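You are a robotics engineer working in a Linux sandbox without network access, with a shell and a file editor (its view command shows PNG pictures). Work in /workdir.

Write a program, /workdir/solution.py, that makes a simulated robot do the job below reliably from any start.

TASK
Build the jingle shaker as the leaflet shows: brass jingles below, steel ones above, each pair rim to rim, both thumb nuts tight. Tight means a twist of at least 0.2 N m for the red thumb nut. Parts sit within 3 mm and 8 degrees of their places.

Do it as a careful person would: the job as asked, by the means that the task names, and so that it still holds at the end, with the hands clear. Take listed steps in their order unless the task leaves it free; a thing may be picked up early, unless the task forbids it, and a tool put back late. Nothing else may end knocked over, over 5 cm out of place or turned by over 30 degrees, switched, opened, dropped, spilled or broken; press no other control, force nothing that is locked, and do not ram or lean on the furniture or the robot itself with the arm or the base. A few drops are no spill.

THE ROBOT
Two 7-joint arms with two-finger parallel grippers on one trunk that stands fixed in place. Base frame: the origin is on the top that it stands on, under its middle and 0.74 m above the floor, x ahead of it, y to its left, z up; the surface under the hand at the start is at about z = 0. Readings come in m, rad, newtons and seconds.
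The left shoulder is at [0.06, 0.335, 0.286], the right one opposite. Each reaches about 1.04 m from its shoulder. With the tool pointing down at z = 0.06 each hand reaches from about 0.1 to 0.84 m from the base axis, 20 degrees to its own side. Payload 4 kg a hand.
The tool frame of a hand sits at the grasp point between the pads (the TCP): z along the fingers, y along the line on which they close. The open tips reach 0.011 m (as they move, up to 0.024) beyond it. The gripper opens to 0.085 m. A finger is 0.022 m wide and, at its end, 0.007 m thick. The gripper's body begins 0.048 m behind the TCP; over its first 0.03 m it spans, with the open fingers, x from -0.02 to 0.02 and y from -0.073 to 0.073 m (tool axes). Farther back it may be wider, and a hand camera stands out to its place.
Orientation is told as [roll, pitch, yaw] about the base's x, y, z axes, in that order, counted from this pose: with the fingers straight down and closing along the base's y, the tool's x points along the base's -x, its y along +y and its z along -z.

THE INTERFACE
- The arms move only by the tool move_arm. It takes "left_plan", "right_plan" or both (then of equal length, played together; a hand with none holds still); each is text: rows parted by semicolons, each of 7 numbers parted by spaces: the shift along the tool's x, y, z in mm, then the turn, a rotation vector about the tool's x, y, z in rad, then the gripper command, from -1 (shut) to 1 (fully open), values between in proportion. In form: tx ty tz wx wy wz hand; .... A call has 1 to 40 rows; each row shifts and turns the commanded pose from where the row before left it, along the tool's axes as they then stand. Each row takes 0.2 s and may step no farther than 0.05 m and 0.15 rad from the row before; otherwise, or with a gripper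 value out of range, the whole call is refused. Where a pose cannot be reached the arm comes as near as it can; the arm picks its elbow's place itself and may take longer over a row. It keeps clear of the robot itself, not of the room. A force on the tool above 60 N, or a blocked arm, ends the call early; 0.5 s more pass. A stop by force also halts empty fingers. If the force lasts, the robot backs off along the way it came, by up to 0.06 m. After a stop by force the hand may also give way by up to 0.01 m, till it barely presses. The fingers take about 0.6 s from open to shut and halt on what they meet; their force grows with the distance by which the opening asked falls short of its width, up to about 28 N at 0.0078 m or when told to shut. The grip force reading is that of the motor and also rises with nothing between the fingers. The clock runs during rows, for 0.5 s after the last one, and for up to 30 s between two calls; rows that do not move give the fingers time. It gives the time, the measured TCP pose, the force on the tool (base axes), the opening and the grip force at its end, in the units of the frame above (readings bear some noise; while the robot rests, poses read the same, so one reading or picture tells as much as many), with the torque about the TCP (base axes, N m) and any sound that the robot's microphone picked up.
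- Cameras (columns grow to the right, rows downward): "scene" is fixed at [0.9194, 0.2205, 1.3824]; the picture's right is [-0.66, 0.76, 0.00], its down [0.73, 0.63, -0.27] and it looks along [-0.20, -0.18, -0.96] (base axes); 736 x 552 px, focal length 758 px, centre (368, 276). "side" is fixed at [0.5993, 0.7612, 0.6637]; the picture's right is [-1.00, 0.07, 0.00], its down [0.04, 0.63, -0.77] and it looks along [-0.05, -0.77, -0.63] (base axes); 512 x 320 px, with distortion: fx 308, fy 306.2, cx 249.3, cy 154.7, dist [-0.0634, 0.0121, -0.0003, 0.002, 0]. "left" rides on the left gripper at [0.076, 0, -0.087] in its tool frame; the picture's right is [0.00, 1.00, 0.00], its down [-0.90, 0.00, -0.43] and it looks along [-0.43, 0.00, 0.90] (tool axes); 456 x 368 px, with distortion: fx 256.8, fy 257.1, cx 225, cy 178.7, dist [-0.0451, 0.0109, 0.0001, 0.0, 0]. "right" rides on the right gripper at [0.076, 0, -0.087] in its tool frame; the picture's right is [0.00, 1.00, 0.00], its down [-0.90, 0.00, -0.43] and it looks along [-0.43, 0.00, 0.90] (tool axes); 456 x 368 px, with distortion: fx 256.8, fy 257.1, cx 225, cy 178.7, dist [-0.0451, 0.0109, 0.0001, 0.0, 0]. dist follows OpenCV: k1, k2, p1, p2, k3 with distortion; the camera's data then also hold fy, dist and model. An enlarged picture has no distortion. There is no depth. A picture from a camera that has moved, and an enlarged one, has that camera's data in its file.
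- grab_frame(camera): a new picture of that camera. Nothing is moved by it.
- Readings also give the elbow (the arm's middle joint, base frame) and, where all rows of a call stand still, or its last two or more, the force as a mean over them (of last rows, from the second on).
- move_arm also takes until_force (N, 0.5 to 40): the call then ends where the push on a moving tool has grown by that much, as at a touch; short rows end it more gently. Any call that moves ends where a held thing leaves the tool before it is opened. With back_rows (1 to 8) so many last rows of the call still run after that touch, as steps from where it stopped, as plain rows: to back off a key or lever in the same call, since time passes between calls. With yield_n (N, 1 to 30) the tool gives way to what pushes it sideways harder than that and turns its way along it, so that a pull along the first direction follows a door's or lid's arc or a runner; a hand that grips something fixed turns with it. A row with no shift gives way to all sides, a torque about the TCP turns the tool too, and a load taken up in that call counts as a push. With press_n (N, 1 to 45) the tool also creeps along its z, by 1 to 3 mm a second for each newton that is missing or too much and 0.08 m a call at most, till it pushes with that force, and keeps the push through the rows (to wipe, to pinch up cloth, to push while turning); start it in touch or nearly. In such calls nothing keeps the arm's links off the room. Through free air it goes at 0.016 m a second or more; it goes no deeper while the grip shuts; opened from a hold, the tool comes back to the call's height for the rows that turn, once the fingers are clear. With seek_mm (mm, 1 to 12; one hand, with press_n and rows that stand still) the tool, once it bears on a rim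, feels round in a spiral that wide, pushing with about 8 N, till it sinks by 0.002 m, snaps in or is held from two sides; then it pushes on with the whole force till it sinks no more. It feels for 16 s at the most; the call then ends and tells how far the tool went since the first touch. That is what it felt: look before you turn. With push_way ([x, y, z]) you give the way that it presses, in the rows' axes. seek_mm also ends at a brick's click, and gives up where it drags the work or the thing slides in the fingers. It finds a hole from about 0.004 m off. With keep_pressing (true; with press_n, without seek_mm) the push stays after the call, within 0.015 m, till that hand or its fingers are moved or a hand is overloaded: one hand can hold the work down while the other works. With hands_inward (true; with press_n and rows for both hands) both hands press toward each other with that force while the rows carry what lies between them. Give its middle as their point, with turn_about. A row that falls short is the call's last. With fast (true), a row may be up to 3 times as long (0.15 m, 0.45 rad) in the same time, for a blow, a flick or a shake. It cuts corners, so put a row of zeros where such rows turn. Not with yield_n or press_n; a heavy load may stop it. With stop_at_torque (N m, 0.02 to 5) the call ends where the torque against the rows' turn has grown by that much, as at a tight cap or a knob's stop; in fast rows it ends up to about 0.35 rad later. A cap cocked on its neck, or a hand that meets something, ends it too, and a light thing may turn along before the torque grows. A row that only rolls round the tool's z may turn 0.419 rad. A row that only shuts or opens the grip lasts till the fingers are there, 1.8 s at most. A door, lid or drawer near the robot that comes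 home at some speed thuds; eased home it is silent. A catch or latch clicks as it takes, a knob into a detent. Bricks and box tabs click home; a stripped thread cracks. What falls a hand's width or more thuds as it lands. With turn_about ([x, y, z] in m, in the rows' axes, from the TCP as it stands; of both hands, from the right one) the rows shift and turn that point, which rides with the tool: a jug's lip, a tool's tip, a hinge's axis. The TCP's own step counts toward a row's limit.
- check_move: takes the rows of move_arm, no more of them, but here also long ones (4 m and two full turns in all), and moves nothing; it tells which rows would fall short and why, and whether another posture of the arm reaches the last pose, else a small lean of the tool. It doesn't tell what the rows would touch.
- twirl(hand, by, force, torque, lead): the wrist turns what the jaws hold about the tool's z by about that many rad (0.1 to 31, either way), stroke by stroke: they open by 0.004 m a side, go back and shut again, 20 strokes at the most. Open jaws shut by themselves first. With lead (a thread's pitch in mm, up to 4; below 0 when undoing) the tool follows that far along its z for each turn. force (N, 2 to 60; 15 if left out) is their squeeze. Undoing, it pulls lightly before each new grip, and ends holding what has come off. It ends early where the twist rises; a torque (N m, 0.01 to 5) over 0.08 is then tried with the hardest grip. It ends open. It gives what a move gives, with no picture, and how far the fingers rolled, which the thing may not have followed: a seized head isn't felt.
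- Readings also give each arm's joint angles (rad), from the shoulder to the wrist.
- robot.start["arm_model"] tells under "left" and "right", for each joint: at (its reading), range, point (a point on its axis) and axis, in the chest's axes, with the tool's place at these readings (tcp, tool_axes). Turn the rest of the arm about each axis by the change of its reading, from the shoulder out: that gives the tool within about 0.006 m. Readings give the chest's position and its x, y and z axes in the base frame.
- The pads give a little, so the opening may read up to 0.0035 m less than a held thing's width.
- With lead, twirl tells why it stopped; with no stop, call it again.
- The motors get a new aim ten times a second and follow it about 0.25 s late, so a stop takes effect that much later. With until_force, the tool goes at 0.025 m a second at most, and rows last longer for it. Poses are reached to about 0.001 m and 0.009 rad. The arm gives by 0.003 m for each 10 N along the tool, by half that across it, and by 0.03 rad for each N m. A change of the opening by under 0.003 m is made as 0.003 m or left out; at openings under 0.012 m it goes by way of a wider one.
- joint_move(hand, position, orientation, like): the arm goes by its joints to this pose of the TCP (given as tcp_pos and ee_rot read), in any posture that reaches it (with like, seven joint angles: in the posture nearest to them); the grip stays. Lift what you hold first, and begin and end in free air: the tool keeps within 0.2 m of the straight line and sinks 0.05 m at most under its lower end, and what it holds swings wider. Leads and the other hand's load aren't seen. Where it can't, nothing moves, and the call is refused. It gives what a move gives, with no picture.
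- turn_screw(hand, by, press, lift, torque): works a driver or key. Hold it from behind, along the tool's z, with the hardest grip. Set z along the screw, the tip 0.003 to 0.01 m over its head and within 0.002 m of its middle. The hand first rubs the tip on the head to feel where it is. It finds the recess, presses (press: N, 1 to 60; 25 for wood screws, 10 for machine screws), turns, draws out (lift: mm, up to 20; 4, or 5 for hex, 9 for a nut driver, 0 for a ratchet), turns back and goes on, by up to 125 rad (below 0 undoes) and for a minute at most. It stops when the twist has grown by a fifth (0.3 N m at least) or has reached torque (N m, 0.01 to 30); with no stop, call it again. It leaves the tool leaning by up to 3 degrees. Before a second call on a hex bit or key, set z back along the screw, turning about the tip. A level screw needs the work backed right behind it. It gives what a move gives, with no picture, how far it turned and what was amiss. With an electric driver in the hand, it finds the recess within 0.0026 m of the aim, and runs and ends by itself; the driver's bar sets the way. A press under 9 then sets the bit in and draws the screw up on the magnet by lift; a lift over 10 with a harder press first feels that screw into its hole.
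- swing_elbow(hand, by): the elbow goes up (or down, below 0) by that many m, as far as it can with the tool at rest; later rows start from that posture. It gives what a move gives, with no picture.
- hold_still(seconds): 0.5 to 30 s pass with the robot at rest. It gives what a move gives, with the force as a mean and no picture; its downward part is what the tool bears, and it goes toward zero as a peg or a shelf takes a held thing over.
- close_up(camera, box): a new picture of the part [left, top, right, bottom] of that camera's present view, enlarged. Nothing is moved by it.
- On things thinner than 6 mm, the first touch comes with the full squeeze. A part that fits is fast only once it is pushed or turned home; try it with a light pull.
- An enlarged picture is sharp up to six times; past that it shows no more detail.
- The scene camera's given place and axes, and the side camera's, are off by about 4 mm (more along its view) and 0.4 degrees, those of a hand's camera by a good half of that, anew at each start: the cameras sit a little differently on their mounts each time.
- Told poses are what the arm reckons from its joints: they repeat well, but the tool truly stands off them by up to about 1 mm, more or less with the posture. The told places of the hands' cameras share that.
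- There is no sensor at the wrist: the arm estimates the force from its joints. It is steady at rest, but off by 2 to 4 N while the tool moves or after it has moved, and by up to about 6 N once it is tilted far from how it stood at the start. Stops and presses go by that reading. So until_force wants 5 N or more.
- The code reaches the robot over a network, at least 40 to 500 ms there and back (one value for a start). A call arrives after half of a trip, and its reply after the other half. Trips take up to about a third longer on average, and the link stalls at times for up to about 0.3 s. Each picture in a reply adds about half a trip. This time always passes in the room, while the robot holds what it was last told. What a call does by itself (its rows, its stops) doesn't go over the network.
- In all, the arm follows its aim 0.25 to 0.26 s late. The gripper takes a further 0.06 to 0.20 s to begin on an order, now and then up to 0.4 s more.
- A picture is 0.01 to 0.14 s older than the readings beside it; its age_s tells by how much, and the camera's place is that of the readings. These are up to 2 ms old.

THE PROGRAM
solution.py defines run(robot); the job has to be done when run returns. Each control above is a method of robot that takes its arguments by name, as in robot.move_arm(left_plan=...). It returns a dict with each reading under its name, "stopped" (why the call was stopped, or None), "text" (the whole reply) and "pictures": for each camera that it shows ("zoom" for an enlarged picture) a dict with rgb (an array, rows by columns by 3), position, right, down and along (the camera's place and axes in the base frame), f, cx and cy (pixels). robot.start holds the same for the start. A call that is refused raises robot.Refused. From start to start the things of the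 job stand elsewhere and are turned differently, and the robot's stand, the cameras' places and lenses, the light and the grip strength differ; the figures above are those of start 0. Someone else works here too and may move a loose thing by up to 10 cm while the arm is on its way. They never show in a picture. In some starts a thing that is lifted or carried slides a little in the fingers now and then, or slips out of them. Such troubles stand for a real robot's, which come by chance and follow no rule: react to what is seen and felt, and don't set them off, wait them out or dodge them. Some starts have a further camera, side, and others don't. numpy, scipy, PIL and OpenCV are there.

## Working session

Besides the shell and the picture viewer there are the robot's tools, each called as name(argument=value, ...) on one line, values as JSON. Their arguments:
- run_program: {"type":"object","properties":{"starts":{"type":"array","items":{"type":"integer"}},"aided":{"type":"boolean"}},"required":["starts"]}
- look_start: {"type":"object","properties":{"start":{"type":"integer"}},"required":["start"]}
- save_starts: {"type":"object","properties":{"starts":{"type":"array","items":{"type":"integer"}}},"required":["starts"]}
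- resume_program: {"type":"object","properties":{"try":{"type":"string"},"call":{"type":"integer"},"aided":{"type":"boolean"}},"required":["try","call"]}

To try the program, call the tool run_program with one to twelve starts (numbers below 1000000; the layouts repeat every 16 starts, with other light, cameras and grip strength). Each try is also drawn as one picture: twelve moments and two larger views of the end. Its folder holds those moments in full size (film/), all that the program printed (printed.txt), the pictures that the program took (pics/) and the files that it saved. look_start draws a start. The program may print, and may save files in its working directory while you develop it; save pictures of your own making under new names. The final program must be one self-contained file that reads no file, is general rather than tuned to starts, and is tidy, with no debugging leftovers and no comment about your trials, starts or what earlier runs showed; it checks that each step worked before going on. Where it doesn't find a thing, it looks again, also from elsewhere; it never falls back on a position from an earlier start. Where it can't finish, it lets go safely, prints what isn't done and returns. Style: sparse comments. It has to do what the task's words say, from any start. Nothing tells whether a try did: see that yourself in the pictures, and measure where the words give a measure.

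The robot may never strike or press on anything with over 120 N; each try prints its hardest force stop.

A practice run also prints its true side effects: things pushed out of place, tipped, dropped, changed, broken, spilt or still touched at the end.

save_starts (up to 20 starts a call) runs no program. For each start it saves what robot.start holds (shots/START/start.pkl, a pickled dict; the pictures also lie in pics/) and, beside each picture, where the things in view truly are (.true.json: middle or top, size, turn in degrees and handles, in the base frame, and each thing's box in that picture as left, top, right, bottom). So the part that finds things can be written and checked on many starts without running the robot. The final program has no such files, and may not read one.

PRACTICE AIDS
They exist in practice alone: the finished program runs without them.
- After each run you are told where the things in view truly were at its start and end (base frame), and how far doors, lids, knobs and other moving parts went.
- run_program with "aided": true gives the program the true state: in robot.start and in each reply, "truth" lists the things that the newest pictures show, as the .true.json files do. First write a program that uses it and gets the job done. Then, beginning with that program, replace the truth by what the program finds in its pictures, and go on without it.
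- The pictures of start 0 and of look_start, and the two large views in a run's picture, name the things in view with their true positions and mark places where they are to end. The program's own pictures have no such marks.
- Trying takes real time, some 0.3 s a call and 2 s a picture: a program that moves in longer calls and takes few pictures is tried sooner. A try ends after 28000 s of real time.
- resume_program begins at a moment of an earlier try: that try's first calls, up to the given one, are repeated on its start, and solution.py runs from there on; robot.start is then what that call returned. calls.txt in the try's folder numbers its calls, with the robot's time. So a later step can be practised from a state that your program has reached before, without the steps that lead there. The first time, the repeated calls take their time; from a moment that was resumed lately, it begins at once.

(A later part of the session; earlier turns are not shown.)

```bash
cd /workdir && for s in 6 26 3; do head -12 runs/015_start$s/printed.txt | cut -c1-200; done; grep -n -B12 -A12 "survey True" runs/015_start6/printed.txt | grep -v "^[0-9]*-    [lr] " | cut -c1-250; for s in 6 26 3; do grep -o "ed [0-9]*" runs/015_start$s/printed.txt | awk '{print $2}' | sort -n | awk '{a[NR]=$1} END{print a[int(NR/2)],a[int(NR*0.9)],a[NR]}'; done
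```

```text
    l 1.2 [0.5139 0.1744 0.3611] e [-0.2  0.1  1.1] [-2 -2  0] F [-0.9  0.5 -0.6] Tz -0.01 w 0.0604 0.1 q [-0.1  0.5 -0.9  1.2  0.4  1.6  2.5] ed 101 gap 1000  
    r 2.6 [ 0.3727 -0.2689  0.3601] e [-0.4  0.2  0.1] [0 0 0] F [-0.7  0.9  0.9] Tz -0.16 w 0.0604 0.1 q [ 2.1 -0.5  1.3  1.7  0.5  1.6  2.3] ed 205 gap 1000  
  travel left [0.47 0.42 0.39] cost 4.0 6
    l 8.3 [0.4706 0.4203 0.3896] e [ 0.6  0.3 -0.4] [-2  0 -1] F [-1.2 -1.8  0.2] Tz 0.1 w 0.0604 0.1 q [-0.3  0.3 -0.1  1.3  0.   1.6 -0. ] ed 11 gap 1000  
  travel right [ 0.47 -0.42  0.39] cost 6.2 6
    r 13.9 [ 0.4706 -0.4199  0.3884] e [ 0.6  0.1 -1.6] [ 0  0 -2] F [1.  3.3 2. ] Tz 0.21 w 0.0604 0.2 q [ 2.3 -0.3  2.3  1.3  0.2  1.6 -0.2] ed 59 gap 1000  
    r 20.6 [ 0.4705 -0.32    0.4098] e 0 0 F [0.2 2.4 2.3] Tz 0.21 w 0.0601 0.0 q [ 0.   0.2  0.   1.3 -0.   1.6 -0.1] ed 1 gap 1000  
  travel right [ 0.47 -0.42  0.39] cost 0.0 1
    r 22.1 [ 0.4692 -0.4203  0.3896] e [-0.8 -0.3 -0.4] [ 4  2 -3] F [ 0.5  1.6 -0.8] Tz 0.05 w 0.0604 0.1 q [-0.1  0.3  0.1  1.3 -0.   1.6  0. ] ed 7 gap 1000  
survey False (0.9916278123855591, array([ 0.4125, -0.09  ,  0.    ]), 0.575) True
loose yellow 0.99 (0.513 0.242); green 0.94 (0.515 0.312); brass 0.79 (0.575 -0.510); brass 0.79 (0.518 -0.353); brass 0.78 (0.590 -0.360); brass 0.78 (0.510 -0.428); brass 0.78 (0.500 -0.503); brass 
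  travel right [ 0.4386 -0.1161  0.1977] cost 0.0 1
    l 1.0 [0.5122 0.3221 0.3603] e [ 0.1 -0.7  0.3] [0 0 0] F [ 0.5 -0.4 -1.2] Tz -0.01 w 0.0603 0.2 q [-0.7  0.6 -1.4  1.3  0.6  1.7  2.6] ed 178 gap 1000  
    r 2.3 [ 0.4315 -0.6262  0.3597] e [-0.5 -0.1 -0.3] [0 0 0] F [-1.   0.7 -0.6] Tz -0.12 w 0.06 0.1 q [-0.4  0.4  0.4  1.2 -0.2  1.6 -2.3] ed 40 gap 1000  
  travel left [0.47 0.42 0.39] cost 8.7 6
    l 8.0 [0.4703 0.42   0.3888] e [ 0.3  0.  -1.2] [ 2 -2  0] F [ 0.5 -1.9 -1. ] Tz -0.12 w 0.0603 0.0 q [-0.6  0.3 -0.6  1.3  0.2  1.6 -0.1] ed 50 gap 1000  
  travel right [ 0.47 -0.42  0.39] cost 1.0 6
    r 13.0 [ 0.4699 -0.4198  0.3894] e [-0.1  0.2 -0.6] [-3  1 -1] F [ 0.3 -1.3  0.4] Tz -0.08 w 0.06 0.0 q [-0.3  0.3 -0.1  1.3  0.   1.6 -0. ] ed 12 gap 1000  
survey False (0.9943714141845703, array([0.475, 0.065, 0.   ]), -2.5631853071795865) True
loose yellow 0.99 (0.213 0.245); green 0.84 (0.163 0.290); brass 0.75 (0.785 -0.178); brass 0.75 (0.835 -0.118); brass 0.73 (0.773 -0.073); brass 0.72 (0.665 -0.085); brass 0.71 (0.725 -0.133); brass 
  travel right [0.5011 0.0389 0.1977] cost 0.0 1
    r 24.4 [0.5002 0.0395 0.1971] e [-0.9  0.6 -0.6] [-1  1  0] F [-0.4 -1.4 -0.6] Tz -0.13 w 0.0603 0.1 q [ 0.6  0.7 -0.2  1.2  0.1  1.3 -1.6] ed 29 gap 57  
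    r 25.4 [0.5015 0.0393 0.1975] e [ 0.4  0.4 -0.2] [-1  1  0] F [-0.2 -1.8 -1.3] Tz -0.12 w 0.06 0.2 q [ 0.6  0.7 -0.2  1.2  0.1  1.3 -1.6] ed 28 gap 57  
  FIT sight_frame #1 frame None score 0.67 [473.1  64.8   0. ] d [-1.9 -0.2  0. ] tilt 0.0 yaw -146.53
    l 1.4 [0.4381 0.1399 0.3604] e [-0.1  0.5  0.4] [ 0 -2  0] F [ 2.5 -2.8  0.1] Tz -0.09 w 0.0605 0.1 q [ 0.   0.3 -0.7  1.4  0.2  1.5  2.5] ed 62 gap 1000  
    r 2.7 [ 0.4658 -0.2798  0.3605] e [-0.6  0.1  0.5] [ 2 -1  0] F [1.  0.1 0.5] Tz 0.01 w 0.0601 0.0 q [-0.7  0.6 -1.5  1.4  0.6  1.7  2.4] ed 192 gap 1000  
  travel left [0.47 0.42 0.39] cost 2.5 6
    l 8.5 [0.47   0.4197 0.3886] e [ 0.  -0.3 -1.4] [-4 -3  3] F [ 0.5 -3.2  0.2] Tz -0.02 w 0.0605 0.0 q [-0.2  0.2  0.   1.3 -0.   1.6  0. ] ed 2 gap 1000  
  travel right [ 0.47 -0.42  0.39] cost 6.9 6
    r 14.2 [ 0.4704 -0.4203  0.3888] e [ 0.4 -0.3 -1.2] [3 3 4] F [ 0.6 -0.3  0.5] Tz -0.08 w 0.0601 0.0 q [-0.6  0.3 -0.6  1.3  0.2  1.6 -0.1] ed 55 gap 1000  
survey False (0.9884271025657654, array([ 0.51 , -0.065,  0.   ]), 3.0) True
loose yellow 0.99 (0.535 0.305); green 0.93 (0.540 0.372); brass 0.76 (0.573 -0.420); brass 0.74 (0.585 -0.345); brass 0.74 (0.498 -0.405); brass 0.73 (0.598 -0.270); brass 0.72 (0.510 -0.333); brass 
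  travel right [ 0.5361 -0.0911  0.1977] cost 0.0 1
    r 25.0 [ 0.5362 -0.0914  0.1966] e [ 0.1 -0.3 -1.1] [-4  1 -1] F [0.4 0.1 1.5] Tz 0.0 w 0.0605 0.2 q [ 0.2  0.7 -0.5  1.3  0.3  1.2 -1.5] ed 76 gap 128  
    r 26.1 [ 0.5358 -0.0917  0.1965] e [-0.3 -0.6 -1.2] [-4  1  0] F [ 0.  -0.1  1.3] Tz 0.02 w 0.0601 0.0 q [ 0.2  0.7 -0.5  1.3  0.3  1.2 -1.5] ed 77 gap 128  
  FIT sight_frame #1 frame None score 0.77 [499.4 -64.3   0. ] d [-10.6   0.7   0. ] tilt 0.0 yaw 171.30
462-  travel left [0.47 0.42 0.39] cost 0.0 1
464-  travel right [ 0.47 -0.42  0.34] cost 0.0 1
466-  travel right [ 0.62 -0.3   0.34] cost 0.0 1
468-  travel right [ 0.56 -0.05  0.34] cost 0.0 1
470-  travel right [ 0.42 -0.12  0.34] cost 0.0 1
472-  travel right [ 0.47 -0.42  0.39] cost 0.0 1
474:survey True (0.9428971409797668, array([ 0.42, -0.09,  0.  ]), 0.5499999999999998) True
475-loose green 0.95 (0.528 0.307); steel 0.43 (0.105 0.340); steel 0.38 (-0.020 0.280); steel 0.34 (0.080 0.360); steel 0.33 (0.088 0.312); steel 0.36 (-0.005 0.412); steel 0.35 (0.053 0.312); steel 0.31 (-0.020 0.342); steel 0.85 (0.363 -0.410); st
476-  travel right [ 0.3767 -0.4159  0.147 ] cost 0.0 1
479-  FIT inspect #115 dome steel score 0.89 [ 363.1 -410.1   21. ] d [ 0.6 -0.1  3.1] tilt 0.1 
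480-way 0.3268 right [0.     0.     0.0169] 2.9716
481-  travel right [ 0.3659 -0.4109  0.0777] cost 0.0 1
484-  FIT before pick #116 dome steel score 0.81 [ 363.2 -409.8   20.1] d [ 0.1  0.3 -0.9] tilt 0.1 
16 36 205
75 123 178
116 131 192
```

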